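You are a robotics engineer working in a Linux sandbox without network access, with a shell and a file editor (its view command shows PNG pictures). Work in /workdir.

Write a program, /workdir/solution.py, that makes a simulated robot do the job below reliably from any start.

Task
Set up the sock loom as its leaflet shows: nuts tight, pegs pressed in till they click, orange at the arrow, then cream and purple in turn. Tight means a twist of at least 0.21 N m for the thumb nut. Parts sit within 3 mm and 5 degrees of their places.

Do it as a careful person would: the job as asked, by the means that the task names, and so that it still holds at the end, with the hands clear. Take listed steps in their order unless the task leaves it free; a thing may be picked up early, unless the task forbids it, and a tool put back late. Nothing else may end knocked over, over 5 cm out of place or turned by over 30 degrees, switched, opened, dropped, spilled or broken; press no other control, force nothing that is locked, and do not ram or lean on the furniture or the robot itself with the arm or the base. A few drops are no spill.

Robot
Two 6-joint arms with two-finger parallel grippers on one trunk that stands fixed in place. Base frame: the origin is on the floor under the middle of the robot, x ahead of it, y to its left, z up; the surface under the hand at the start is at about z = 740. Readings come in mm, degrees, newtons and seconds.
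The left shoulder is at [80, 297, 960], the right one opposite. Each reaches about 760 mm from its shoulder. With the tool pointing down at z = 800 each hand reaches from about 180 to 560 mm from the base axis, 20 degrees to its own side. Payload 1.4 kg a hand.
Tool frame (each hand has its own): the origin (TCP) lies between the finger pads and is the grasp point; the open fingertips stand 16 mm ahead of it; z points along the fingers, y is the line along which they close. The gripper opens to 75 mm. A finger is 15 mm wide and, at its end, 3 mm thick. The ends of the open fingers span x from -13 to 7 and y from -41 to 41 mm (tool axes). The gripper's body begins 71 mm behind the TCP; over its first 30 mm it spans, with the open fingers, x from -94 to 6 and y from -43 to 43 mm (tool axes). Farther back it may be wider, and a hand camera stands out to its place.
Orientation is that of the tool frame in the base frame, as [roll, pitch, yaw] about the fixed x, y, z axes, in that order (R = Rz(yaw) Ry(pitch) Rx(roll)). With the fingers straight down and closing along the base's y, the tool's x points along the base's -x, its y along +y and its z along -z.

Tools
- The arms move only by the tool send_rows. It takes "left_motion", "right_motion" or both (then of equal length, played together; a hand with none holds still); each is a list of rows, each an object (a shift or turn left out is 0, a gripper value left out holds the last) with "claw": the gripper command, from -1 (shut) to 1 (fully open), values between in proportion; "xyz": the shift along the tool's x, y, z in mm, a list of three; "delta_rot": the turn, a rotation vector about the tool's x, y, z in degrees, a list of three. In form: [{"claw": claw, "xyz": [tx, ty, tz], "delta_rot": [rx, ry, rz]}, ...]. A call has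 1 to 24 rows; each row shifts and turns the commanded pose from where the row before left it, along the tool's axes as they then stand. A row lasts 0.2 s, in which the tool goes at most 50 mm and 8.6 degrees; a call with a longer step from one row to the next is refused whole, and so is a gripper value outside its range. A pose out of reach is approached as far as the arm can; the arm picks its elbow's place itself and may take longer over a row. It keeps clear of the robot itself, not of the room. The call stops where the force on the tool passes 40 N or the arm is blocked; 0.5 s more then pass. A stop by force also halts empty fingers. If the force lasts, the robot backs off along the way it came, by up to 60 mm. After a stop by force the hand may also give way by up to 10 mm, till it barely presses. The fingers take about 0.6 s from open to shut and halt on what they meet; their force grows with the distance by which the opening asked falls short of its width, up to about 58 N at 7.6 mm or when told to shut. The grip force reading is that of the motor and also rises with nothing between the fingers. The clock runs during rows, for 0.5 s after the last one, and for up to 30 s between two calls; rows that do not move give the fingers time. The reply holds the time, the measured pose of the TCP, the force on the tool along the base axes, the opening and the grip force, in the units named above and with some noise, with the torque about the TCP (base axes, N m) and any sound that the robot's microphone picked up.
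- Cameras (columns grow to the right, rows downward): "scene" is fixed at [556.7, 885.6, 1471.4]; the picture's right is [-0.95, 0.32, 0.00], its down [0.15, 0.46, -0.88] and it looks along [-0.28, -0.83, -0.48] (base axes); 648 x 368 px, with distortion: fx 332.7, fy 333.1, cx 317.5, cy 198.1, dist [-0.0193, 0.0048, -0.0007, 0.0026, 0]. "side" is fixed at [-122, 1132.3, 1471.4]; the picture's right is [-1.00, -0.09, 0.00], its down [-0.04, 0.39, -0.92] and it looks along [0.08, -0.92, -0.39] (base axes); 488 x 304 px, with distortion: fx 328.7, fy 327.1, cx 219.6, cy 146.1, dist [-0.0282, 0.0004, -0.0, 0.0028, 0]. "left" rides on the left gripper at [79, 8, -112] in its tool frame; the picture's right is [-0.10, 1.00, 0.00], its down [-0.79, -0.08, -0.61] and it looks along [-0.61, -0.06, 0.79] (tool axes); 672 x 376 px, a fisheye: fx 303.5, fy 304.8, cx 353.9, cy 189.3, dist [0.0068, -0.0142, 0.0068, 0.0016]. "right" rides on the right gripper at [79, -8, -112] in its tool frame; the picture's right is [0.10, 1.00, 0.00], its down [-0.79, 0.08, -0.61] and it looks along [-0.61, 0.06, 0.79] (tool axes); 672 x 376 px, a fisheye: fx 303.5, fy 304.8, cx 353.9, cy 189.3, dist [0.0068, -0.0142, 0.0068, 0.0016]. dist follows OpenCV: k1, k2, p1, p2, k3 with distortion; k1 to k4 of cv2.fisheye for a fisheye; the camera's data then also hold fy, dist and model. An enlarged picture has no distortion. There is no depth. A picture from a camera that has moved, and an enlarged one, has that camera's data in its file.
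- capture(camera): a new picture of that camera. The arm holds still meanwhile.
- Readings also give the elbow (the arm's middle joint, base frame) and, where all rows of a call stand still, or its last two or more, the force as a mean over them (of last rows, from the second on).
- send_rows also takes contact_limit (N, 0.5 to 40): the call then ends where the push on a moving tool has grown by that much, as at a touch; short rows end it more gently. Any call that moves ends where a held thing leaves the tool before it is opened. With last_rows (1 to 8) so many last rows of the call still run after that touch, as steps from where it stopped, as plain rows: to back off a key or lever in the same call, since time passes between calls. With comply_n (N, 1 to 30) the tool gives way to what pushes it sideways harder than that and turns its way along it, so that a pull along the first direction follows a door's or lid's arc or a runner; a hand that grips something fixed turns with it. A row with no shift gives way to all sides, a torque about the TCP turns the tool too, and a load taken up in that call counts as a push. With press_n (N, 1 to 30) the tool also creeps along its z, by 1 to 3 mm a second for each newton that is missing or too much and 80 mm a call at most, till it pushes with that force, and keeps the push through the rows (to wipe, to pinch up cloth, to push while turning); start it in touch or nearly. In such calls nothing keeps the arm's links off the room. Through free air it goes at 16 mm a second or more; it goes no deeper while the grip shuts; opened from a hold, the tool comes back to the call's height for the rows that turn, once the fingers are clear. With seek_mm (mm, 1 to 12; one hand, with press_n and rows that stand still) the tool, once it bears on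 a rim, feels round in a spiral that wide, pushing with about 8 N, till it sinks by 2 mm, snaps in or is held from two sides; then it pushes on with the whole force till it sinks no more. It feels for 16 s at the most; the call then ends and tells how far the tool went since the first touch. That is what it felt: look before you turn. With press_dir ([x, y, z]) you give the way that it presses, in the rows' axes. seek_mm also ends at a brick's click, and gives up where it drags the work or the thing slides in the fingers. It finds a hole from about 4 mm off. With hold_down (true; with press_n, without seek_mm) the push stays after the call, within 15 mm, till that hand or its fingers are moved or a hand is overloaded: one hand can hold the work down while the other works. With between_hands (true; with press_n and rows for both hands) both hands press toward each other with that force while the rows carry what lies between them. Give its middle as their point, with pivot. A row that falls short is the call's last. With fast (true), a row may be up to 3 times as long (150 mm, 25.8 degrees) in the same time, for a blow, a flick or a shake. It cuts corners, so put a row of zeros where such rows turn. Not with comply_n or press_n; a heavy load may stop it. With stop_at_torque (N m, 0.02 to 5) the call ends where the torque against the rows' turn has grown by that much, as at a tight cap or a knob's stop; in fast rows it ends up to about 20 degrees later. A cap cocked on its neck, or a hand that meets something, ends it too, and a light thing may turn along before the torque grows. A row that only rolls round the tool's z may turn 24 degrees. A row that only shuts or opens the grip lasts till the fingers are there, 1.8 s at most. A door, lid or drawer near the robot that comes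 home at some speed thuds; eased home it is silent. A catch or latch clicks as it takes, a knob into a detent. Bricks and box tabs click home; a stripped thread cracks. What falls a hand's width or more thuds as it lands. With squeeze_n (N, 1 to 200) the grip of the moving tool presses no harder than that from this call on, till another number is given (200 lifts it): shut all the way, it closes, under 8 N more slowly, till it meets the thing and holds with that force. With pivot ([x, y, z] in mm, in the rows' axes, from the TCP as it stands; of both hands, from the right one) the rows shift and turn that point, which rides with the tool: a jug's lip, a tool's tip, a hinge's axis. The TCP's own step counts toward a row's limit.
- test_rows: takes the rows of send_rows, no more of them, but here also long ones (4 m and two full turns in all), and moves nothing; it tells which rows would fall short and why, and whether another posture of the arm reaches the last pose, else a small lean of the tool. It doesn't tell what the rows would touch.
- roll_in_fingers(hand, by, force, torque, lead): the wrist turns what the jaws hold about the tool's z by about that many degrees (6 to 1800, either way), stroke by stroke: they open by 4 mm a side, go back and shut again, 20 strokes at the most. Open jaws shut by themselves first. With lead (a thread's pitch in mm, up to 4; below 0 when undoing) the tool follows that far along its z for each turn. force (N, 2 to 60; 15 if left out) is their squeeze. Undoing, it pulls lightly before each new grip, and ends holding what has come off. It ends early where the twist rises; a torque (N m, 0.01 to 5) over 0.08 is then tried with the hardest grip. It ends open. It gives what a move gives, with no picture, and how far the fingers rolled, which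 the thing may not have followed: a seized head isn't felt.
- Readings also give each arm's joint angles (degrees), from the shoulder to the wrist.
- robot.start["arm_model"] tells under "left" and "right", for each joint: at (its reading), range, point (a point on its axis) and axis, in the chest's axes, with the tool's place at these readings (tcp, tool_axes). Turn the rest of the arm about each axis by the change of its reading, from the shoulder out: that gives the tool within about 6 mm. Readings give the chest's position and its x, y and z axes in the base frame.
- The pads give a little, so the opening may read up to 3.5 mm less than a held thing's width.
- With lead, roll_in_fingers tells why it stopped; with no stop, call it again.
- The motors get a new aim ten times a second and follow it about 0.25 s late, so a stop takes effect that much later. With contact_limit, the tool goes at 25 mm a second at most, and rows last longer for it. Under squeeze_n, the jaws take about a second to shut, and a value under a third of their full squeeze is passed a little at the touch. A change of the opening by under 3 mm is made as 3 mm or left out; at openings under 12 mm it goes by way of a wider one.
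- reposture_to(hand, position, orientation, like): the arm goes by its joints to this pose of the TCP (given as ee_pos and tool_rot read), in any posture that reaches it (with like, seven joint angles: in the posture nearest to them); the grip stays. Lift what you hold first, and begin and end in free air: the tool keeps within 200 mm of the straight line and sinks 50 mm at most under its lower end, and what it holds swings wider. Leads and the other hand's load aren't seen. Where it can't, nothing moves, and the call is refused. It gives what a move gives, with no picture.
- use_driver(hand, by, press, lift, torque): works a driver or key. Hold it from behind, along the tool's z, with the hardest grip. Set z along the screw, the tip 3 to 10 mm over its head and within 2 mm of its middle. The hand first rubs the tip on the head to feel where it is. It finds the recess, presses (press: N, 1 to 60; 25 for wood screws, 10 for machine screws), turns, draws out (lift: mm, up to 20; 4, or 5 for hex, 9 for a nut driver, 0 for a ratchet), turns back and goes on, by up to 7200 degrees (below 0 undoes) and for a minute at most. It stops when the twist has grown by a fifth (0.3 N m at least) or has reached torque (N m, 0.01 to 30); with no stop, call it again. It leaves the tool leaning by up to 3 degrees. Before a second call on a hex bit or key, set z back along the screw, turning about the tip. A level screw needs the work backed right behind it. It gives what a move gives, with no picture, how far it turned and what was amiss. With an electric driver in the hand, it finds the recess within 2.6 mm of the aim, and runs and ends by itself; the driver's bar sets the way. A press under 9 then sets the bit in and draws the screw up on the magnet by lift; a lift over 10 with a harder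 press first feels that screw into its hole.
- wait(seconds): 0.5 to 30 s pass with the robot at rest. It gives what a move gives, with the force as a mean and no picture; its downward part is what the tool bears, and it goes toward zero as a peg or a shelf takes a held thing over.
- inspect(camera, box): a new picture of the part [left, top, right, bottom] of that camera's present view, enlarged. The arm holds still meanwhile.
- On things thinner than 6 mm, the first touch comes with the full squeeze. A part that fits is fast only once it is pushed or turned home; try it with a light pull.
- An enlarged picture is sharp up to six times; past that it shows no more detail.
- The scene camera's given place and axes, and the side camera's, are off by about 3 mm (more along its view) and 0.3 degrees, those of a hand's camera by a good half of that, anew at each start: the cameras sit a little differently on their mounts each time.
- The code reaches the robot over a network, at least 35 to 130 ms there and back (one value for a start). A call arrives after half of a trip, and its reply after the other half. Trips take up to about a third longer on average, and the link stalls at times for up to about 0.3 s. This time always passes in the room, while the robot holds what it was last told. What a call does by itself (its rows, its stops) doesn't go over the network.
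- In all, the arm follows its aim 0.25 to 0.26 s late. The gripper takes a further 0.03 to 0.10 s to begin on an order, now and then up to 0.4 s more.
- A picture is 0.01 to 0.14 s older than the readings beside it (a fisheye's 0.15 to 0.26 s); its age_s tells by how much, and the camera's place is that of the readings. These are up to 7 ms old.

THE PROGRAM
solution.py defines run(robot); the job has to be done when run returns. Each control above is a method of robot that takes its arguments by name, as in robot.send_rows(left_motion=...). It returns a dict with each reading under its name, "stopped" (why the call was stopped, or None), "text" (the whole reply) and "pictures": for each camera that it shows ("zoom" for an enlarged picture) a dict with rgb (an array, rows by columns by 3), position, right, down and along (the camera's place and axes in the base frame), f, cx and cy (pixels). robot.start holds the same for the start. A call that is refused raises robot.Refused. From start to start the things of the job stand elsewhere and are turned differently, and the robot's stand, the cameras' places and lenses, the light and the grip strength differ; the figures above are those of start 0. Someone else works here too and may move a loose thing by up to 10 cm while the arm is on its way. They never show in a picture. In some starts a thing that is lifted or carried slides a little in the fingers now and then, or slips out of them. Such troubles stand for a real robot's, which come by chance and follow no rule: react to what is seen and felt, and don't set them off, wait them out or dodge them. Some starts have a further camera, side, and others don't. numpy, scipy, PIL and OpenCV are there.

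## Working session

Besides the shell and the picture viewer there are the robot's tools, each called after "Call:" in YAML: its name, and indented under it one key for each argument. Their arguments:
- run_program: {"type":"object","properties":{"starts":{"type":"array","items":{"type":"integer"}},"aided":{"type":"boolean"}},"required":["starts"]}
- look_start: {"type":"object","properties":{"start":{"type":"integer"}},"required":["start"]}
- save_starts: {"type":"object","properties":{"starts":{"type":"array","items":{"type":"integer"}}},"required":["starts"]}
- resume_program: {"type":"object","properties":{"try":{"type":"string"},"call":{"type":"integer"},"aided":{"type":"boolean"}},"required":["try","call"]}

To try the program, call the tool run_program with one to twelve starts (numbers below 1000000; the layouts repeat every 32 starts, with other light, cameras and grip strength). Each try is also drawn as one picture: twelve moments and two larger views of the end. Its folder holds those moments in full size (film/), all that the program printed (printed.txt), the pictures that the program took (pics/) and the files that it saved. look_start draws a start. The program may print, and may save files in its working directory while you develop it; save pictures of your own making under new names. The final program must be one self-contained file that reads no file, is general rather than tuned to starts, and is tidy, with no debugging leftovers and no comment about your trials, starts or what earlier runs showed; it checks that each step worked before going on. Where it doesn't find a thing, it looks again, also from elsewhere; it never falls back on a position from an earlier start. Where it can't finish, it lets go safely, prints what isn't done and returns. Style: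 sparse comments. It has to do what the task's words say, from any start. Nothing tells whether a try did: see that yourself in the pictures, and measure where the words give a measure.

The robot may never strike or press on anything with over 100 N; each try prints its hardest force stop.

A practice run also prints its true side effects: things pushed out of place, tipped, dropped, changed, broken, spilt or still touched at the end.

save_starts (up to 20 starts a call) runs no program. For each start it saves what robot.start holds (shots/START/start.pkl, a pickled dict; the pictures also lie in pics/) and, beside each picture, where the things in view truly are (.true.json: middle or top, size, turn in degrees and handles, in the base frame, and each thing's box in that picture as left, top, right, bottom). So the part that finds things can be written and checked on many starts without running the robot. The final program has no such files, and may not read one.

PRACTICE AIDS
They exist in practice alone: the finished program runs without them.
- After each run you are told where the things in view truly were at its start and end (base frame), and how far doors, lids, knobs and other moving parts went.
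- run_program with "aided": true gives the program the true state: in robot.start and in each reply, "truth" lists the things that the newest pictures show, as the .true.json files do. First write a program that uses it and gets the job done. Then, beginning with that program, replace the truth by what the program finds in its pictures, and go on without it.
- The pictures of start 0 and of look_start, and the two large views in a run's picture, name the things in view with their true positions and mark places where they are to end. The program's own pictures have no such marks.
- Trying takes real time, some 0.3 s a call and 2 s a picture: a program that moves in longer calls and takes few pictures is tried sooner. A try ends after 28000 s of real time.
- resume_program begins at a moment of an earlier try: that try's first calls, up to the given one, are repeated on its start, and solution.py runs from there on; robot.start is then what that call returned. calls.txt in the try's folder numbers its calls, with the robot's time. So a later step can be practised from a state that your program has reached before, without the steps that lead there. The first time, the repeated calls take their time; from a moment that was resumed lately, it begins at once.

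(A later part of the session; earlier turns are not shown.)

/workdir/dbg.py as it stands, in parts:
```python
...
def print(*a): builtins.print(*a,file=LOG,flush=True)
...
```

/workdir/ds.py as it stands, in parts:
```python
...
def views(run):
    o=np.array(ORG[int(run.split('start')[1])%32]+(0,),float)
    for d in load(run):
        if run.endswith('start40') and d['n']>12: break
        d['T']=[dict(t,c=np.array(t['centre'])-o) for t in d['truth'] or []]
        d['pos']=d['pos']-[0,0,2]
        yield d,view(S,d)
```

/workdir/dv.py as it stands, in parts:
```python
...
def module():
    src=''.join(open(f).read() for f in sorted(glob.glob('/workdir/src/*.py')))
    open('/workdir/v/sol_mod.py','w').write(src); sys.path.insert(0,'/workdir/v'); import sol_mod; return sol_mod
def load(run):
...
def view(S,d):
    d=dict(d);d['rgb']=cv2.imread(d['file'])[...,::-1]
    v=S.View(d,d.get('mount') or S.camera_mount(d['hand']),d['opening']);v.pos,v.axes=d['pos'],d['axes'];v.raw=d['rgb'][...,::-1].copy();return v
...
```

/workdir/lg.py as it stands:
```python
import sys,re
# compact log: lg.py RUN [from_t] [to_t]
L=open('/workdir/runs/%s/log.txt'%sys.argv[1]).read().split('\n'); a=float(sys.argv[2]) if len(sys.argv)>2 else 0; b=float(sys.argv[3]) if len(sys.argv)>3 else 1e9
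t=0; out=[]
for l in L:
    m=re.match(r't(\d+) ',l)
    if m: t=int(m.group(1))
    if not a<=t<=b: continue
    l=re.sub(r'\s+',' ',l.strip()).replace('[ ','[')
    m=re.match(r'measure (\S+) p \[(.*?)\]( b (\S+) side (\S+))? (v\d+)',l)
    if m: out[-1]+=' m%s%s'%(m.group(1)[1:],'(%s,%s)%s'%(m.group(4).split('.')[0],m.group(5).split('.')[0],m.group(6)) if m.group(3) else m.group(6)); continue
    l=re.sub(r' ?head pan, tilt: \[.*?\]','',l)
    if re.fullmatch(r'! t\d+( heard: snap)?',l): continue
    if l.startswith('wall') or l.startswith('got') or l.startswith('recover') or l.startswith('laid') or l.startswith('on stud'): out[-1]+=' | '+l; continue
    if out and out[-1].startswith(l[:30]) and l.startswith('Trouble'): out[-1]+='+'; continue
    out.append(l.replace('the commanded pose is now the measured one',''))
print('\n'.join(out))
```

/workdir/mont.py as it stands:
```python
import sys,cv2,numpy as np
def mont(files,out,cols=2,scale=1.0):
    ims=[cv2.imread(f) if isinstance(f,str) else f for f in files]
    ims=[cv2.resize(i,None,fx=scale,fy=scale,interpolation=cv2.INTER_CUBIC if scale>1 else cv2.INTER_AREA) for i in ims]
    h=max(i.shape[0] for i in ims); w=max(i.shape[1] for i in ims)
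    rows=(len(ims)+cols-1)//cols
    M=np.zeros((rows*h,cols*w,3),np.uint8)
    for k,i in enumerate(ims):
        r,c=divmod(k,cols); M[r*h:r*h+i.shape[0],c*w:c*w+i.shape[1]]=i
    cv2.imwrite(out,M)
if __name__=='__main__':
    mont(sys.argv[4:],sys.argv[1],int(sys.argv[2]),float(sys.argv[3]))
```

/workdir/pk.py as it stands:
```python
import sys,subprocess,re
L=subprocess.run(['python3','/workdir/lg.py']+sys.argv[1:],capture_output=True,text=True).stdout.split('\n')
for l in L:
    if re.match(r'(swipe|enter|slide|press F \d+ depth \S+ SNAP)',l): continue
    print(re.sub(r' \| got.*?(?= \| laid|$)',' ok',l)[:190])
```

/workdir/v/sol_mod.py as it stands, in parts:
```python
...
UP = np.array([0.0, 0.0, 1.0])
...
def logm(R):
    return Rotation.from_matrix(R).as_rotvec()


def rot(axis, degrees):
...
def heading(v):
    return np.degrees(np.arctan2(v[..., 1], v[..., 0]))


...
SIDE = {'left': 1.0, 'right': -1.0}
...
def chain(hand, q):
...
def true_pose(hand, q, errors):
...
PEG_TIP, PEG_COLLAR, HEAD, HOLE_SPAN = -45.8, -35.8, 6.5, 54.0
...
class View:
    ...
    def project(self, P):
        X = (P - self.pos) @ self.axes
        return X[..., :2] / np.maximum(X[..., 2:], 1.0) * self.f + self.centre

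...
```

```bash
cd /workdir && python3 lg.py 036_start19 | grep "^enter.*IN\|^press\|^rock\|draws\|STAND" | sed -E 's/ m\.[0-9]+.*//; s/ h-180 e90 s0.50//; s/open.*head//' | awk '/^enter|^t/{printf "\n"} {printf "%s; ", $0}' | cut -c1-230 | head -34; echo; grep -h "press F.*SNAP" runs/036_start19/log.txt | awk '{print $3}' | tr '\n' ' '; echo; for s in 16 17 18 20 21 22 23 24 25 26 27; do echo "s$s $(grep -h '\(press\|rock\) F.*SNAP' runs/036_start$s/log.txt | awk '{printf "%s%s ", substr($1,1,1),$3}') | regrips $(grep -c 'draws_out False' runs/036_start$s/log.txt)"; done
```

```text
enter [-33. 90.] yaw 30 q2 69 [0. 0.] seen [2. -0. -3.6] IN; press F 12 depth 9.8 SNAP (); 
t1131 PICK right purple STAND [-77. 275. 779.] h-180 e90 s0.86 yaw 45 lean 40 side 0  v58 | got w 13.2 p [1.4 0.3 9.7] b 40.0 side -0.0; 
enter [-33.1 -90.1] yaw 9 q2 76 [0. 0.] seen [1.8 0. -3.7] IN; press F 12 depth 10.3 SNAP (); 
t1199 PICK left purple STAND [25. 320. 779.] h-180 e90 s0.85 yaw -60 lean 40 side 0  v64 | got w 13.5 p [-0.2 -0.4 7.8] b 40.0 side 0.0; 
enter [-33. 30.] yaw -42 q2 59 [0. 0.] seen [2.7 -0.2 -2.7] IN; press F 16 depth 9.2 SNAP (); 
enter [-33. -30.] yaw 17 q2 83 [0. 0.] seen [2. 0.3 -3.7] IN; press F 16 depth 10.0 SNAP (); 
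enter [33. 90.] yaw -34 q2 67 [0.9 1.5] seen [2.7 -0. -2.4] IN; press F 16 depth 10.1 SNAP (); 
enter [33.3 -89.9] yaw 8 q2 64 [-0.5 0.7] seen [-1. -2. -1.8] IN; press F 20 depth 0.9 none (); draws_out True w 12.8 t1631 v103; 
enter [33. -90.] yaw 8 q2 61 [0.9 1.3] seen [2. -0.3 -4.2] IN; press F 20 depth 9.1 none (); rock F 31 depth 10.9 SNAP (); 
enter [32.9 -30. ] yaw 15 q2 67 [0.7 0.6] seen [2.3 -0.2 -3.8] IN; press F 20 depth 6.3 none (); rock F 31 depth 8.0 none (); draws_out False w 12.8 t1851 v124; 
t1855 PICK right purple STAND [32.9 -30. 790. ] yaw 15 lean 20 side 0  v124 | got w 13.3 p [0.3 -0.2 8.1] b 20.0 side -0.0; press F 16 depth 11.0 SNAP (); 
enter [33. 30.2] yaw 21 q2 77 [0.4 -0.3] seen [1.8 -0. -2.3] IN; press F 20 depth 9.1 none (); rock F 14 depth 10.1 SNAP (); 
t2042 PICK right cream STAND [-77. -275. 779.] h-180 e90 s0.68 yaw -120 lean 10 side 0  v140 | got w 13.5 p [0.6 -0.3 9.8] b 10.0 side 0.0; 
enter [-33. -60.] yaw 13 q2 80 [0. 0.] seen [-0.1 0. -10.4] IN; press F 20 depth 10.4 none (); rock F 31 depth 10.8 none (); draws_out True w 12.9 t2113 v148; 
enter [0. -119.] yaw 5 q2 70 [0. 0.] seen [0.4 0.2 -2.9] IN; press F 20 depth 5.7 none (0,); rock F 31 depth 6.4 none (0,); draws_out False w 12.9 t2155 v153; 
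t2159 PICK right cream STAND [0. -119. 790.] yaw 0 lean 15 side 0  v153 | got w 13.5 p [0. -0.3 10.7] b 10.0 side -0.0; press F 20 depth 10.8 none (0,); rock F 31 depth 12.8 none (0,); draws_out False w 12.8 t2204 v156; 
t2208 PICK right cream STAND [0. -119. 790.] yaw 0 lean 15 side 0  v156 | got w 13.3 p [2.7 -0.4 9. ] b 10.0 side 0.0; press F 20 depth 10.2 none (0,); rock F 31 depth 11.3 none (0,); draws_out False w 12.8 t2253 v159; 
t2257 PICK right cream STAND [0. -119. 790.] yaw 0 lean 15 side 0  v159 | got w 13.2 p [0.4 -0.7 8.5] b 10.0 side -0.0; press F 12 depth 13.1 SNAP (0,); 
enter [-33.1 -59.9] yaw 13 q2 83 [0. 0.] seen [3.5 0.5 -3.9] IN; press F 20 depth 8.8 none (); rock F 14 depth 9.9 SNAP (); 
enter [-33.1 0. ] yaw 21 q2 85 [0. 0.] seen [3.8 0.5 -3.3] IN; press F 16 depth 9.5 SNAP (); 
enter [-32.9 60.1] yaw 27 q2 75 [0. 0.] seen [3.1 -0. -4. ] IN; press F 20 depth 9.6 SNAP (); 
enter [33. -60.] yaw 11 q2 62 [0.3 1.1] seen [3.3 -0.1 -3.1] IN; press F 20 depth 6.8 none (); rock F 31 depth 7.9 none (); draws_out False w 12.8 t2712 v199; 
t2716 PICK right cream STAND [33. -60. 790.] yaw 15 lean 20 side 0  v199 | got w 13.3 p [-0.3 -0.7 9.4] b 20.0 side -0.0; press F 20 depth 6.9 none (); rock F 31 depth 7.9 none (); draws_out False w 12.8 t2760 v202; 
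t2764 PICK right cream STAND [33. -60. 790.] yaw 15 lean 20 side 0  v202 | got w 13.3 p [-0.3 -0.2 9.3] b 20.0 side 0.0; press F 20 depth 7.4 none (); rock F 31 depth 11.8 none (); draws_out False w 12.8 t2805 v205; 
t2808 PICK right cream STAND [33. -60. 790.] yaw 15 lean 20 side 0  v205 | got w 13.3 p [1.3 0.3 9.3] b 20.0 side 0.0; press F 20 depth 6.8 none (); rock F 31 depth 8.0 none (); draws_out False w 12.8 t2852 v208; 
t2856 PICK right cream STAND [33. -60. 790.] yaw 15 lean 20 side 0  v208 | got w 13.3 p [-1.1 -0.3 8.2] b 20.0 side -0.0; press F 20 depth 6.6 none (); rock F 31 depth 9.8 none (); draws_out False w 12.8 t2897 v211; 
t2900 PICK right cream STAND [33. -60. 790.] yaw 15 lean 20 side 0  v211 | got w 13.3 p [-0.1 -0.2 8.4] b 20.0 side -0.0; press F 20 depth 7.1 none (); rock F 31 depth 9.0 none (); 
enter [33.2 0. ] yaw 18 q2 69 [0.4 0.2] seen [-0.2 0. -11.4] IN; press F 20 depth 10.9 none (); rock F 31 depth 11.5 none (); draws_out True w 12.8 t3109 v231; 
enter [0. 119.] yaw 31 q2 58 [-0.7 1.1] seen [1.5 -0.3 -4.7] IN; press F 16 depth 10.4 SNAP (0,); 
enter [32.8 -0.5] yaw 18 q2 76 [0. 0.] seen [0.1 1.3 -3.7] IN; press F 20 depth 4.6 none (); rock F 31 depth 5.8 none (); draws_out False w 12.8 t3284 v248; 
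t3288 PICK right cream STAND [32.8 -0.5 790. ] yaw 15 lean 20 side 0  v248 | got w 13.3 p [0.3 1. 9.6] b 15.0 side 0.0; press F 20 depth 9.8 none (); rock F 31 depth 11.5 none (); draws_out False w 12.8 t3333 v251; 
t3336 PICK right cream STAND [33. 0. 790.] yaw 15 lean 20 side 0  v251 | got w 13.2 p [1.2 0.3 9.9] b 20.0 side -0.0; press F 20 depth 7.2 none (); rock F 31 depth 8.1 none (); draws_out False w 12.8 t3382 v254; 
t3386 PICK right cream STAND [33. 0. 790.] yaw 15 lean 20 side 0  v254 | got w 13.2 p [2.2 -1.1 8.2] b 20.0 side 0.0; press F 20 depth 6.9 none (); rock F 31 depth 7.8 none (); draws_out False w 12.8 t3432 v257; 

12 12 16 16 16 16 12 16 20 16 16 
s16 p12 p16 p16 p16 p16 p12 p12 p12 p12 p16 p16 p12 p16 p16 p12 p16  | regrips 0
s17 p12 p16 p16 p16 p16 p16 p12 p16 p16 p16 p12 p16 p16 p16 p12 p16  | regrips 0
s18 p16 p16 p16 p12 p16 p16 p16 p12 p16 p12 p12 p12 p16 p16 p16 p12  | regrips 1
s20 p12 p16 p16 p16 p12 p16 p16 p16 p16 p12 p16 p16 p16 p12 p16 p12  | regrips 0
s21 p16 p16 p12 p16 p16 p16 p16 p16 p12 p16 p16 p16 p12 p12 p16 p12  | regrips 0
s22 p12 p16 p12 p12 p16 p16 p16 p16 p16 p12 p16 p16 p16 p16 p12 p12  | regrips 0
s23 p16 p16 p16 p16 p16 p16 p12 p16 p16 p16 p12 p12 p16 p16 p16 p16  | regrips 3
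s24 p12 p16 p12 p16 p16 p16 p16 p16 r22 p16 p12 p16 p16 p16 p16 p20  | regrips 1
s25 p12 p12 p12 p16 p12 p16 p12 p16 p16 p16 p12 p16 p16 p16 p16  | regrips 1
s26 p16 p16 p16 p16 p16 p16 p16 p16 p16 p16 p12 p16 p16 p16 p12 p12  | regrips 0
s27 p16 p16 p16 p16 p16 p12 p12 p16 p16 p12 p12 p16 p16 p16 p16 p16  | regrips 1
```

```bash
cd /workdir && python3 pk.py 036_start25 | sed -n '/^t2[2-9]/,$p' | cut -c1-200 | head -50; python3 pk.py 036_start25 | head -3
```

```text
t260 PICK right brass [-135.7 47.3 759. ] h0 e0 s0.95 yaw -60 lean 10 side 0 open 45 w 27 cost 0.0 d0.7 v34 ok
t315 tighten [0. -173. 785.]
tight right yaw 95 lean 0 side 0 45 [0.07, 0.08, 0.07, 0.09, 0.11, 0.11, 0.06, 0.25, 0.31, 0.22, 0.33, 0.37, 0.38, 0.48]
t562 PICK right brass [-139.2 -6.5 760.1] h0 e11 s0.93 yaw 105 lean 19 side -8 open 45 w 27 cost 0.9 d0.7 v39 ok
t618 tighten [0. 173. 785.]
tight left yaw 42 lean -0 side -0 41 [0.02, 0.05, 0.05, 0.08, 0.12, 0.06, 0.08, 0.09, 0.03, 0.09, 0.06, 0.13, 0.32, 0.52]
t876 PICK left orange [-118.9 418.5 750.8] h109 e20 s0.82 yaw -71 lean 10 side 0 open 27 w 13 cost 7.2 d0.7 head v44 ok
t940 PICK left purple STAND [-145. 275. 779.] h-180 e90 s0.82 yaw -120 lean 20 side 0 open 23 w 13 cost 1.8 d0.7 head v50 ok
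t987 PICK left purple STAND [-9. 275. 779.] h-180 e90 s0.81 yaw -105 lean 25 side 0 open 23 w 13 cost 2.2 d0.7 head v54 ok
t1035 PICK left purple STAND [59. 275. 779.] h-180 e90 s0.82 yaw -75 lean 30 side 0 open 23 w 13 cost 4.0 d0.7 head v58 ok
t1083 PICK right purple [-181.2 334. 758.2] h87 e-2 s0.86 yaw 87 lean 37 side 0 open 20 w 13 cost 8.2 d0.7 head v62 ok
t1188 PICK left purple [41.8 376.3 757.9] h152 e-1 s0.72 yaw -28 lean 4 side -0 open 27 w 13 cost 13.7 d0.7 head v74 ok
t1262 PICK left purple [-58.1 241.8 757.6] h173 e-1 s0.62 yaw -7 lean -6 side -0 open 20 w 13 cost 16.9 d0.7 head v80 ok
t1368 CARRY left purple [91.8 366.6 757.8] h57 e-1 s0.60 yaw 57 lean 21 side 0 open 26 w 10 cost 0.5 d0.7 v92 ok | laid yaw -40 lean 20 side -0 [-132.2 61.9 805.1]
t1411 PICK right purple [-127.5 57.7 757.3] h-40 e0 s0.79 yaw 140 lean -10 side 0 open 27 w 13 cost 6.7 d0.7 head v95 ok
t1516 PICK right cream STAND [25. -320. 779.] h-180 e90 s0.70 yaw -120 lean 10 side 0 open 23 w 13 cost 0.0 d0.7 head v107 ok
t1563 PICK right cream STAND [-145. -275. 779.] h-180 e90 s0.66 yaw -120 lean 10 side 0 open 23 w 13 cost 0.1 d0.7 head v111 ok
t1618 PICK right cream STAND [93. -320. 779.] h-180 e90 s0.69 yaw -15 lean 20 side 0 open 23 w 13 cost 1.0 d0.7 head v115 ok
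press F 20 depth 10.7 none ()
rock F 31 depth 11.0 none ()
draws_out True w 12.9 t1715 v129 m.99(20,-4)v130 m.86(19,-4)v131
t1740 PICK right cream [-86.5 -215.5 758. ] h52 e-1 s0.78 yaw 52 lean 31 side 0 open 27 w 13 cost 7.3 d0.7 head v132 ok
press F 20 depth 10.8 none ()
rock F 31 depth 10.9 none ()
draws_out False w 12.9 t1825 v144
t1829 PICK right cream STAND [-33. 60.1 790. ] h-180 e90 s0.50 yaw -60 lean 10 side 0 open 23 w 13 cost 0.2 d0.7 head v144 ok
press F 20 depth 8.4 none ()
rock F 31 depth 9.7 none ()
draws_out True w 12.9 t1878 v149
t1921 PICK right cream [-28.5 -356.8 758.1] h162 e-2 s0.77 yaw -18 lean -2 side -0 open 27 w 13 cost 7.8 d0.7 head v154 ok
t1993 PICK right cream [151.6 -198.4 751.2] h-48 e19 s0.77 yaw -52 lean 26 side 9 open 27 w 13 cost 10.4 d0.7 head v160 ok
! t2017 stopped in row 6 (right hand): the held thing left the tool; 
Trouble: stopped in row 6 (right hand): the held thing left the tool;  | recover t2018 [131.5 -182.3 797.5] w 0.0 v161
t2033 CARRY right cream [13.6 -241.9 757.9] h168 e-1 s0.90 yaw 86 lean 10 side 1 open 67 w 51 cost 0.7 d0.7 v164 ok | laid yaw 80 lean 20 side -0 [-149.7 -166.3 803.9]
t2080 PICK right cream [-149.5 -157.7 757.8] h161 e-1 s0.87 yaw -19 lean -11 side -0 open 27 w 13 cost 6.7 d0.7 head v167 ok
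t2154 CARRY right cream [-82.6 -353.5 758. ] h-3 e-2 s0.77 yaw -93 lean 10 side 2 open 67 w 51 cost 0.5 d0.7 v173 ok | laid yaw 60 lean 20 side -0 [-105.6 -190.1 803.7]
confirm cream [-93.9 -174.4 758.1] h152 e-2 s0.81 True t2204
t2204 PICK right cream [-94.3 -174.5 757.8] h150 e-1 s0.88 yaw -30 lean -11 side -0 open 27 w 13 cost 6.8 d0.7 head v177 ok
t2276 CARRY right cream [161.2 -178.5 746.8] h-91 e-1 s0.79 yaw -1 lean 40 side -1 open 67 w 51 cost 6.9 d0.7 v183
Trouble: the fingers do not get down | recover t2294 [151.7 -178.5 761.9] w 66.6 v184
t2310 CARRY right cream [161.7 -178.1 746.5] h-92 e1 s0.81 yaw -2 lean 40 side 1 open 59 w 51 cost 16.7 d0.7 v187
Trouble: the arm fell short of its aim | recover t2327 [163.2 -181.3 828.3] w 66.3 v188
t2342 CARRY right cream [161.8 -176.5 746.9] h-93 e-1 s0.62 yaw -3 lean 40 side -1 open 67 w 51 cost 26.1 d2.2 v191
Trouble: the fingers did not shut on the cream peg | recover t2367 [148.4 -173.9 761.7] w 42.6 v192
Trouble: no cream peg can be taken | recover t2383 [83.3 -66.1 907.8] w 49.5 v195
confirm cream [166.8 -177.1 746.8] h-91 e-1 s0.75 True t2405
Trouble: no cream peg can be taken | recover t2405 [108.3 -183.1 882.5] w 56.4 v199+ | recover t2419 [75.6 -78.9 907.6] w 56.4 v202+ | recover t2438 [-31.5 28.3 914. ] w 56.4 v206
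t2486 survey {'brown': 0, 'brass': 0, 'orange': 0, 'purple': 0, 'cream': 1, None: 0} v218
Trouble: no cream peg can be taken | recover t2486 [42.3 -36.2 892.5] w 56.4 v218+ | recover t2501 [46.1 56.4 895.8] w 56.4 v221
t2556 survey {'brown': 0, 'brass': 0, 'orange': 0, 'purple': 0, 'cream': 0, None: 0} v233
t62 survey {'brown': 1, 'brass': 2, 'orange': 0, 'purple': 0, 'cream': 8, None: 8} v16
t100 survey {'brown': 2, 'brass': 2, 'orange': 1, 'purple': 7, 'cream': 8, None: 0} v24
t100 PICK left brown [-135.4 190. 756.5] h-129 e1 s0.76 yaw -129 lean 11 side -0 open 60 w 43 cost 0.0 d0.7 v24 okException ignored on flushing sys.stdout:
BrokenPipeError: [Errno 32] Broken pipe
```

```bash
cd /workdir && cat > t31.py <<'E'
# moment about the peg's tip that a 20 N push gives when the leads come from the nominal chain
import dv,numpy as np,glob,sys,pickle
S=dv.module()
from sol_mod import *
np.set_printoptions(precision=2,suppress=True,linewidth=170)
for run in sys.argv[1:]:
    V=[];f=open(run+'/views.pkl','rb')
    while True:
        try: V.append(pickle.load(f))
        except EOFError: break
    for hand in SIDE:
        out=[]
        for d in V:
            if d['hand']!=hand or not d['held'] or d['held'][0]!='peg' or d['tag']!='fit_peg': continue
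            k,c,hp,hR,s=d['held']; tip=hp+hR@[0,0,PEG_TIP]; p,R=d['tool']
            if (p+R@tip)[2]>772: continue
            q=d['q']; p0,R0,piv,ax,_=chain(hand,d['motor'])
            tau=np.array([a@np.cross(p0+R0@tip-at,-20*UP)/1000 for at,a in zip(piv,ax)])
            P,A=true_pose(hand,q+0.1*np.eye(7,6,-1),d['errors']); P=P+A@tip
            J=np.hstack([(P[1:]-P[0])/1000,logm(A[1:]@A[0].T)])/np.radians(0.1)
            w=np.linalg.solve(J,tau); yaw=heading(R[:,1])-90
            out.append(np.r_[rot('z',-yaw)@w[:3],rot('z',-yaw)@w[3:],np.degrees(norm(logm(R@R0.T)[:2]))])
        if out: print(run[-8:],hand[0],len(out),np.median(out,0))
E
python3 t31.py runs/036_* runs/034_*; for r in runs/034_*; do echo -n "${r:14} $(grep -c 'draws_out False' $r/log.txt); "; done
```

```text
_start16 r 4 [ -0.2   -0.11 -20.02  -0.18  -0.37   0.     4.05]
_start17 r 2 [ -0.21  -0.22 -20.12  -0.1    0.13   0.     2.93]
_start18 l 1 [ -0.13   0.1  -19.94   0.11   0.01   0.02   2.14]
_start18 r 2 [ -0.13   0.02 -20.05   0.04   0.33  -0.     3.3 ]
_start19 r 9 [ -0.44   0.01 -20.35   0.03   0.34   0.01   4.27]
_start20 r 4 [ -0.01  -0.05 -20.04  -0.22   0.24  -0.01   3.49]
_start21 r 5 [ -0.18   0.11 -20.02  -0.11  -0.18  -0.08   0.89]
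_start22 r 4 [ -0.11  -0.14 -19.96   0.08  -0.29   0.02   3.23]
_start23 l 6 [ -0.31   0.29 -20.05  -0.13  -0.24  -0.02   2.1 ]
_start23 r 6 [ -0.27  -0.02 -19.99  -0.07  -0.4   -0.02   3.56]
_start24 r 4 [ -0.15  -0.12 -20.21  -0.03   0.37  -0.     4.12]
_start25 r 5 [ -0.11  -0.2  -20.    -0.08  -0.25  -0.01   2.88]
_start26 r 2 [ -0.17  -0.27 -20.03   0.17  -0.17  -0.     1.98]
_start27 r 3 [ -0.12  -0.03 -19.99  -0.17   0.16  -0.02   2.57]
start103 r 4 [ -0.17   0.12 -20.06  -0.11   0.41  -0.05   4.11]
start111 r 2 [ -0.33  -0.28 -19.94   0.14  -0.23   0.01   2.13]
start133 r 5 [ -0.18  -0.01 -20.05  -0.15   0.29  -0.03   3.38]
_start43 r 3 [ -0.21  -0.26 -20.1   -0.11   0.15   0.02   2.75]
_start44 r 3 [ -0.11   0.02 -19.97  -0.04   0.1    0.     1.19]
_start46 r 3 [ -0.23  -0.25 -20.26   0.12   0.27   0.03   4.3 ]
_start64 r 2 [ -0.16  -0.29 -20.11  -0.19   0.43   0.02   5.35]
_start72 r 4 [ -0.12  -0.08 -20.08  -0.03   0.2   -0.01   2.29]
_start74 r 4 [ -0.24  -0.23 -20.02  -0.11  -0.07  -0.01   2.01]
103 0; 111 0; 133 2; 134 0; 137 0; 43 1; 44 0; 46 1; 64 1; 67 0; 72 0; 74 3; 
```

```bash
cd /workdir && python3 dv.py 036_start19 3 0.55 196t 197t 198 199t 200t 202t; grep -n "" runs/036_start19/calls.txt | awk '$2>2690 && $2<2765' | cut -d: -f2 | tr '\n' ';'; ls x1*.py; sed -n 1,30p x14.py
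```

```text
1535 2691.1 s send_rows;1536 2692.7 s send_rows;1537 2694.3 s send_rows;1538 2697.7 s send_rows;1539 2701.0 s send_rows;1540 2704.2 s send_rows;1541 2706.0 s send_rows;1542 2707.6 s send_rows;1543 2707.7 s inspect;1544 2710.0 s send_rows;1545 2710.0 s inspect;1546 2712.1 s send_rows;1547 2713.3 s send_rows;1548 2715.9 s send_rows;1549 2716.8 s reposture_to;1550 2718.0 s send_rows;1551 2719.6 s send_rows;1552 2719.7 s inspect;1553 2722.3 s send_rows;1554 2723.5 s send_rows;1555 2726.1 s send_rows;1556 2727.3 s send_rows;1557 2728.5 s send_rows;1558 2729.7 s send_rows;1559 2731.3 s send_rows;1560 2732.3 s send_rows;1561 2733.7 s send_rows;1562 2734.9 s send_rows;1563 2736.1 s send_rows;1564 2737.3 s send_rows;1565 2738.5 s send_rows;1566 2740.1 s send_rows;1567 2741.7 s send_rows;1568 2745.2 s send_rows;1569 2748.5 s send_rows;1570 2751.8 s send_rows;1571 2753.6 s send_rows;1572 2755.4 s send_rows;1573 2755.5 s inspect;1574 2757.8 s send_rows;1575 2757.8 s inspect;1576 2759.7 s send_rows;1577 2760.9 s send_rows;1578 2763.5 s send_rows;1579 2764.4 s reposture_to;x10.py
x11.py
x12.py
x13.py
x14.py
# ---- experiment: bridges, nuts, light pull
CAP[0]=1350
def tighten(self,stud): self.tight.append(tuple(stud))
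Job.tighten=tighten
_pf=Job.places_for
def places_for(self,thing):
    k=len(thing.refused)
    if thing.colour=='purple' and k<3: return list(PEG_HOLES[[[1,3,5],[14,15],[8,10,12]][k]])
    return self.open_places(thing.colour)
Job.places_for=places_for
_leave=Job.leave
def leave(self,hole,for_good):
    arm=self.arm
    if for_good:
        p,R=arm.pose()
        for f in (4,6,9):
            r=arm.draws_out(f); print('   PULLTEST',f,r)
            if not r: arm.grip(25)
            arm.line(p+UP,R,step=2.5); arm.settle(p,R,PEG_PAD,tol=0.9,tries=3)
            if r: break
            arm.grip(0); arm.push(arm.held.foot(),0)
    return _leave(self,hole,for_good)
Job.leave=leave
def work(self):
    self.get_ready()
    for side in (-1,1): self.attempt(self.survey,side)
    self.complete('brown'); self.complete('brass')
    for _ in range(12):
        if len(self.open_places('purple'))<6 or not self.attempt(self.advance,'purple'): break
Job.work=work
```

View /workdir/v/a.png

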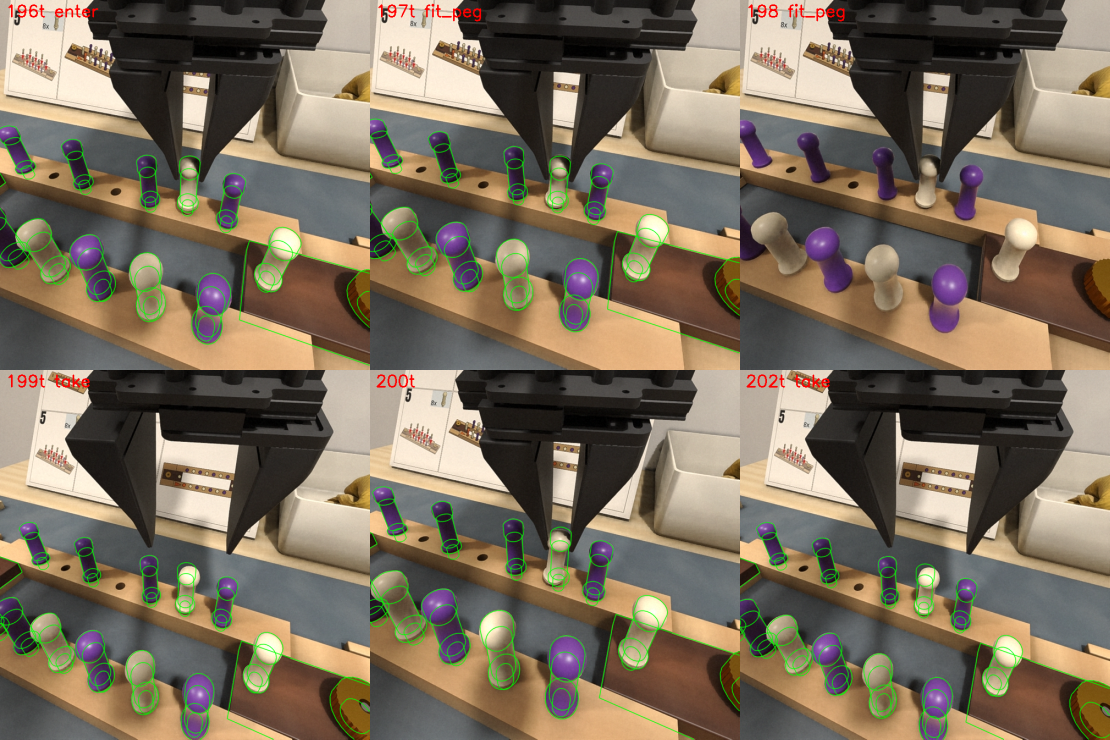

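```bash
cd /workdir && python3 dv.py 036_start25 3 0.62 160t 161t 183t 187t 191t 199t; python3 pk.py 036_start25 2556 4000 | cut -c1-190 | head -40
```

```text
t2556 survey {'brown': 0, 'brass': 0, 'orange': 0, 'purple': 0, 'cream': 0, None: 0} v233
t2589 survey {'brown': 0, 'brass': 0, 'orange': 0, 'purple': 0, 'cream': 1, None: 0} v241
Trouble: no cream peg can be taken | recover t2589 [79.8 -104.9 890.1] w 56.4 v241
confirm cream [53. 16.8 758.1] h-91 e-2 s0.50 False t2620
Trouble: no cream peg can be taken | recover t2620 [55.8 -24.2 866.4] w 56.4 v247
confirm cream [166.7 -177.7 746.8] h-93 e-1 s0.65 True t2648
Trouble: no cream peg can be taken | recover t2648 [116.8 -252.1 884.5] w 56.4 v252
t2697 survey {'brown': 0, 'brass': 0, 'orange': 0, 'purple': 0, 'cream': 2, None: 0} v263
confirm cream [166.8 -177.2 746.8] h-91 e-1 s0.90 True t2711
t2711 CARRY right cream [52.9 -71.9 758.1] h-87 e-2 s0.33 yaw 3 lean 10 side -2 open 59 w 51 cost 29.2 d3.7 v264
Trouble: the fingers do not get down | recover t2738 [51.3 -71.5 787.4] w 59.4 v265
confirm cream [-19.7 -9.8 758.1] h-89 e-2 s0.52 False t2781
confirm cream [-1.7 -105.9 758. ] h-179 e-2 s0.60 False t2791
t2791 CARRY right cream [53. -73.2 758.1] h-91 e-2 s0.43 yaw -1 lean 10 side -2 open 59 w 51 cost 30.4 d3.7 v276
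Trouble: the fingers did not shut on the cream peg | recover t2820 [56.3 -72.7 768.7] w 42.9 v277
confirm cream [43.2 252.3 758.1] h3 e-2 s0.53 False t2862
confirm cream [53.1 87.1 758.1] h-89 e-2 s0.48 False t2881
t2881 CARRY right cream [53.3 -73.4 758. ] h-86 e-2 s0.48 yaw 4 lean 5 side -2 open 59 w 51 cost 44.9 d3.7 v287
Trouble: the fingers do not get down | recover t2913 [51.6 -71.2 786.8] w 58.8 v288
confirm cream [-19.9 -9.7 758.1] h-89 e-2 s0.53 False t2953
confirm cream [53.4 101.7 758.3] h87 e-2 s0.49 True t2968
t2968 CARRY right cream [53.4 -76.2 758.1] h-86 e-2 s0.47 yaw -4 lean 5 side -2 open 59 w 51 cost 46.6 d3.7 v296
Trouble: the fingers did not shut on the cream peg | recover t2997 [56.9 -78.1 770. ] w 44.4 v297
confirm cream [-17.7 -13.7 769.2] h-89 e-1 s0.58 False t3028
confirm cream [-18.9 -86.1 769.5] h-103 e-37 s0.37 True t3033
t3033 CARRY right cream [-19.9 -84.4 767.4] h-66 e31 s0.39 yaw -92 lean 11 side 6 open 38 w 10 cost 18.4 d0.7 v305
Trouble: the fingers did not shut on the cream peg | recover t3053 [-34.1 -78. 788.4] w 12.6 v306
t3067 CARRY right cream [-19.8 -85.2 767. ] h-67 e32 s0.43 yaw -93 lean 10 side 5 open 38 w 10 cost 24.4 d0.7 v309
Trouble: the fingers did not shut on the cream peg | recover t3092 [-33.5 -79. 788.2] w 13.8 v310
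confirm cream [149.6 -46. 747. ] h-94 e-2 s0.55 False t3122
t3122 CARRY right cream [167.8 71.8 747. ] h-92 e-2 s0.35 yaw -2 lean 45 side -2 open 59 w 51 cost 13.3 d0.7 v317
Trouble: the fingers did not shut on the cream peg | recover t3144 [154.8 73. 757.5] w 43.2 v318
confirm cream [174.4 156.5 747.1] h86 e-2 s0.44 True t3165
t3165 CARRY left cream [55.1 89.7 758.2] h-91 e-2 s0.35 yaw -1 lean 25 side -2 open 59 w 51 cost 14.5 d2.2 v322
Trouble: the fingers did not shut on the cream peg | recover t3194 [57.5 91.9 769.4] w 42.0 v323
t3209 CARRY right cream [55.1 89.7 758.2] h-91 e-2 s0.35 yaw -1 lean 25 side -2 open 59 w 51 cost 15.5 d2.2 v326
Trouble: the fingers do not get down | recover t3235 [57.9 91.7 771. ] w 59.4 v327
confirm cream [55.2 90.9 758.1] h94 e-2 s0.35 True t3264
t3264 CARRY left cream [55.1 90.1 758. ] h-93 e-2 s0.35 yaw -3 lean 25 side -2 open 59 w 51 cost 26.5 d2.2 v334
Trouble: the fingers do not get down | recover t3289 [58.3 89.2 769.7] w 59.1 v335
```

View /workdir/v/a.png

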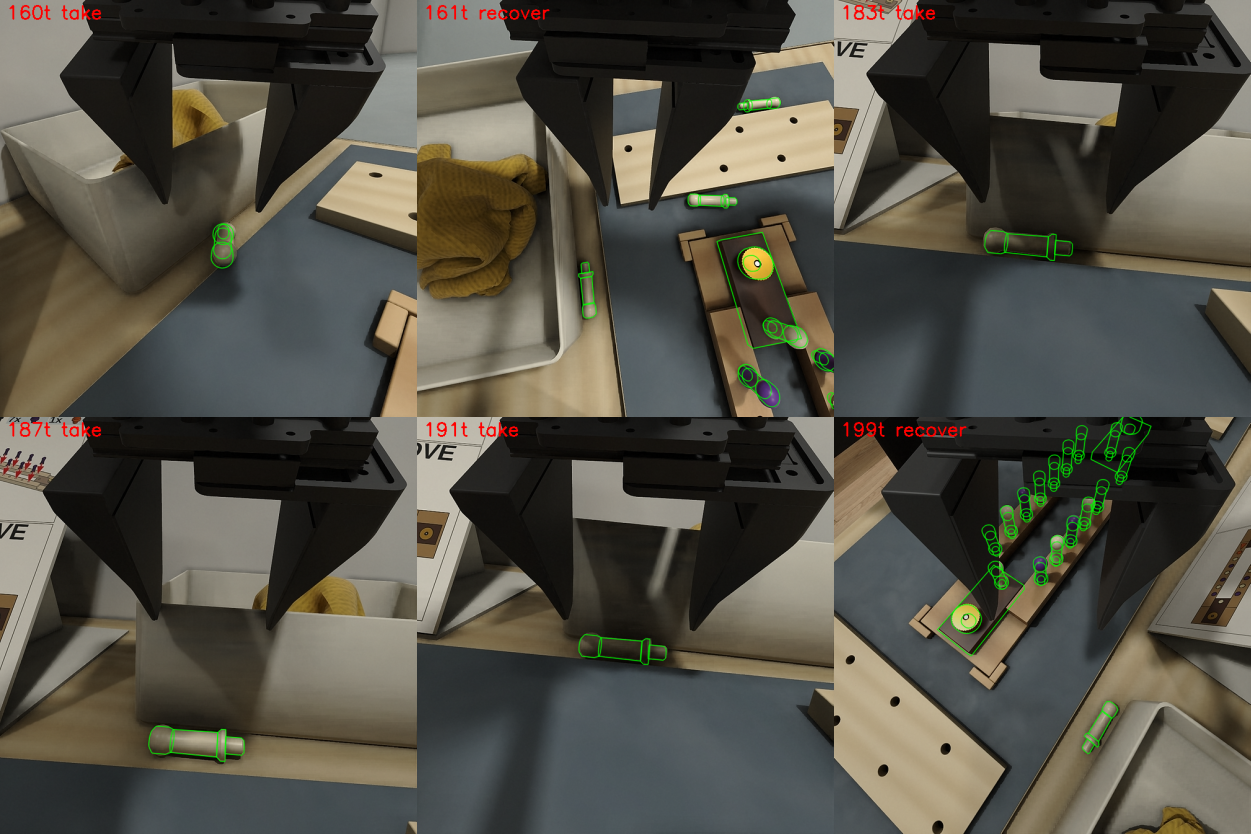

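```bash
cd /workdir && cat > t32.py <<'E'
import dv,numpy as np,cv2,sys
from mont import mont
S=dv.module()
from sol_mod import *
np.set_printoptions(precision=1,suppress=True,linewidth=170)
V=dv.load(sys.argv[1]); ims=[]
def box(x0,x1,y0,y1,z): return np.vstack([np.linspace(a,b,30) for a,b in zip([(x0,y0,z),(x0,y1,z),(x1,y1,z)],[(x0,y1,z),(x1,y1,z),(x1,y0,z)])])
for i in sys.argv[2:]:
    d=V[int(i)]; v=dv.view(S,d); im=v.raw
    for z,x,col in ((820,172,(0,255,0)),(740,172,(0,0,255)),(740,182,(255,0,0)),(751,138.9,(0,255,255))):
        for uv in v.project(box(x,300,-445,-130,z)): cv2.circle(im,tuple(int(u) for u in uv),1,col,-1)
    ims.append(im[::-1,::-1].copy())
mont(ims,'v/a.png',2,0.95)
E
python3 t32.py 036_start25 161 199 187 160; python3 - <<'E'
import json,glob
for s in (0,3,9):
    for f in sorted(glob.glob(f'/workdir/shots/{s}/pics/*scene*.true.json'))[:1]:
        T=json.load(open(f)); T=T if isinstance(T,list) else T.get('things',T)
        print(s,[t for t in T if 'peg' not in str(t.get('name')) and 'nut' not in str(t.get('name')) and 'bridge' not in str(t.get('name'))])
E
```

```text
0 []
3 []
9 []
```

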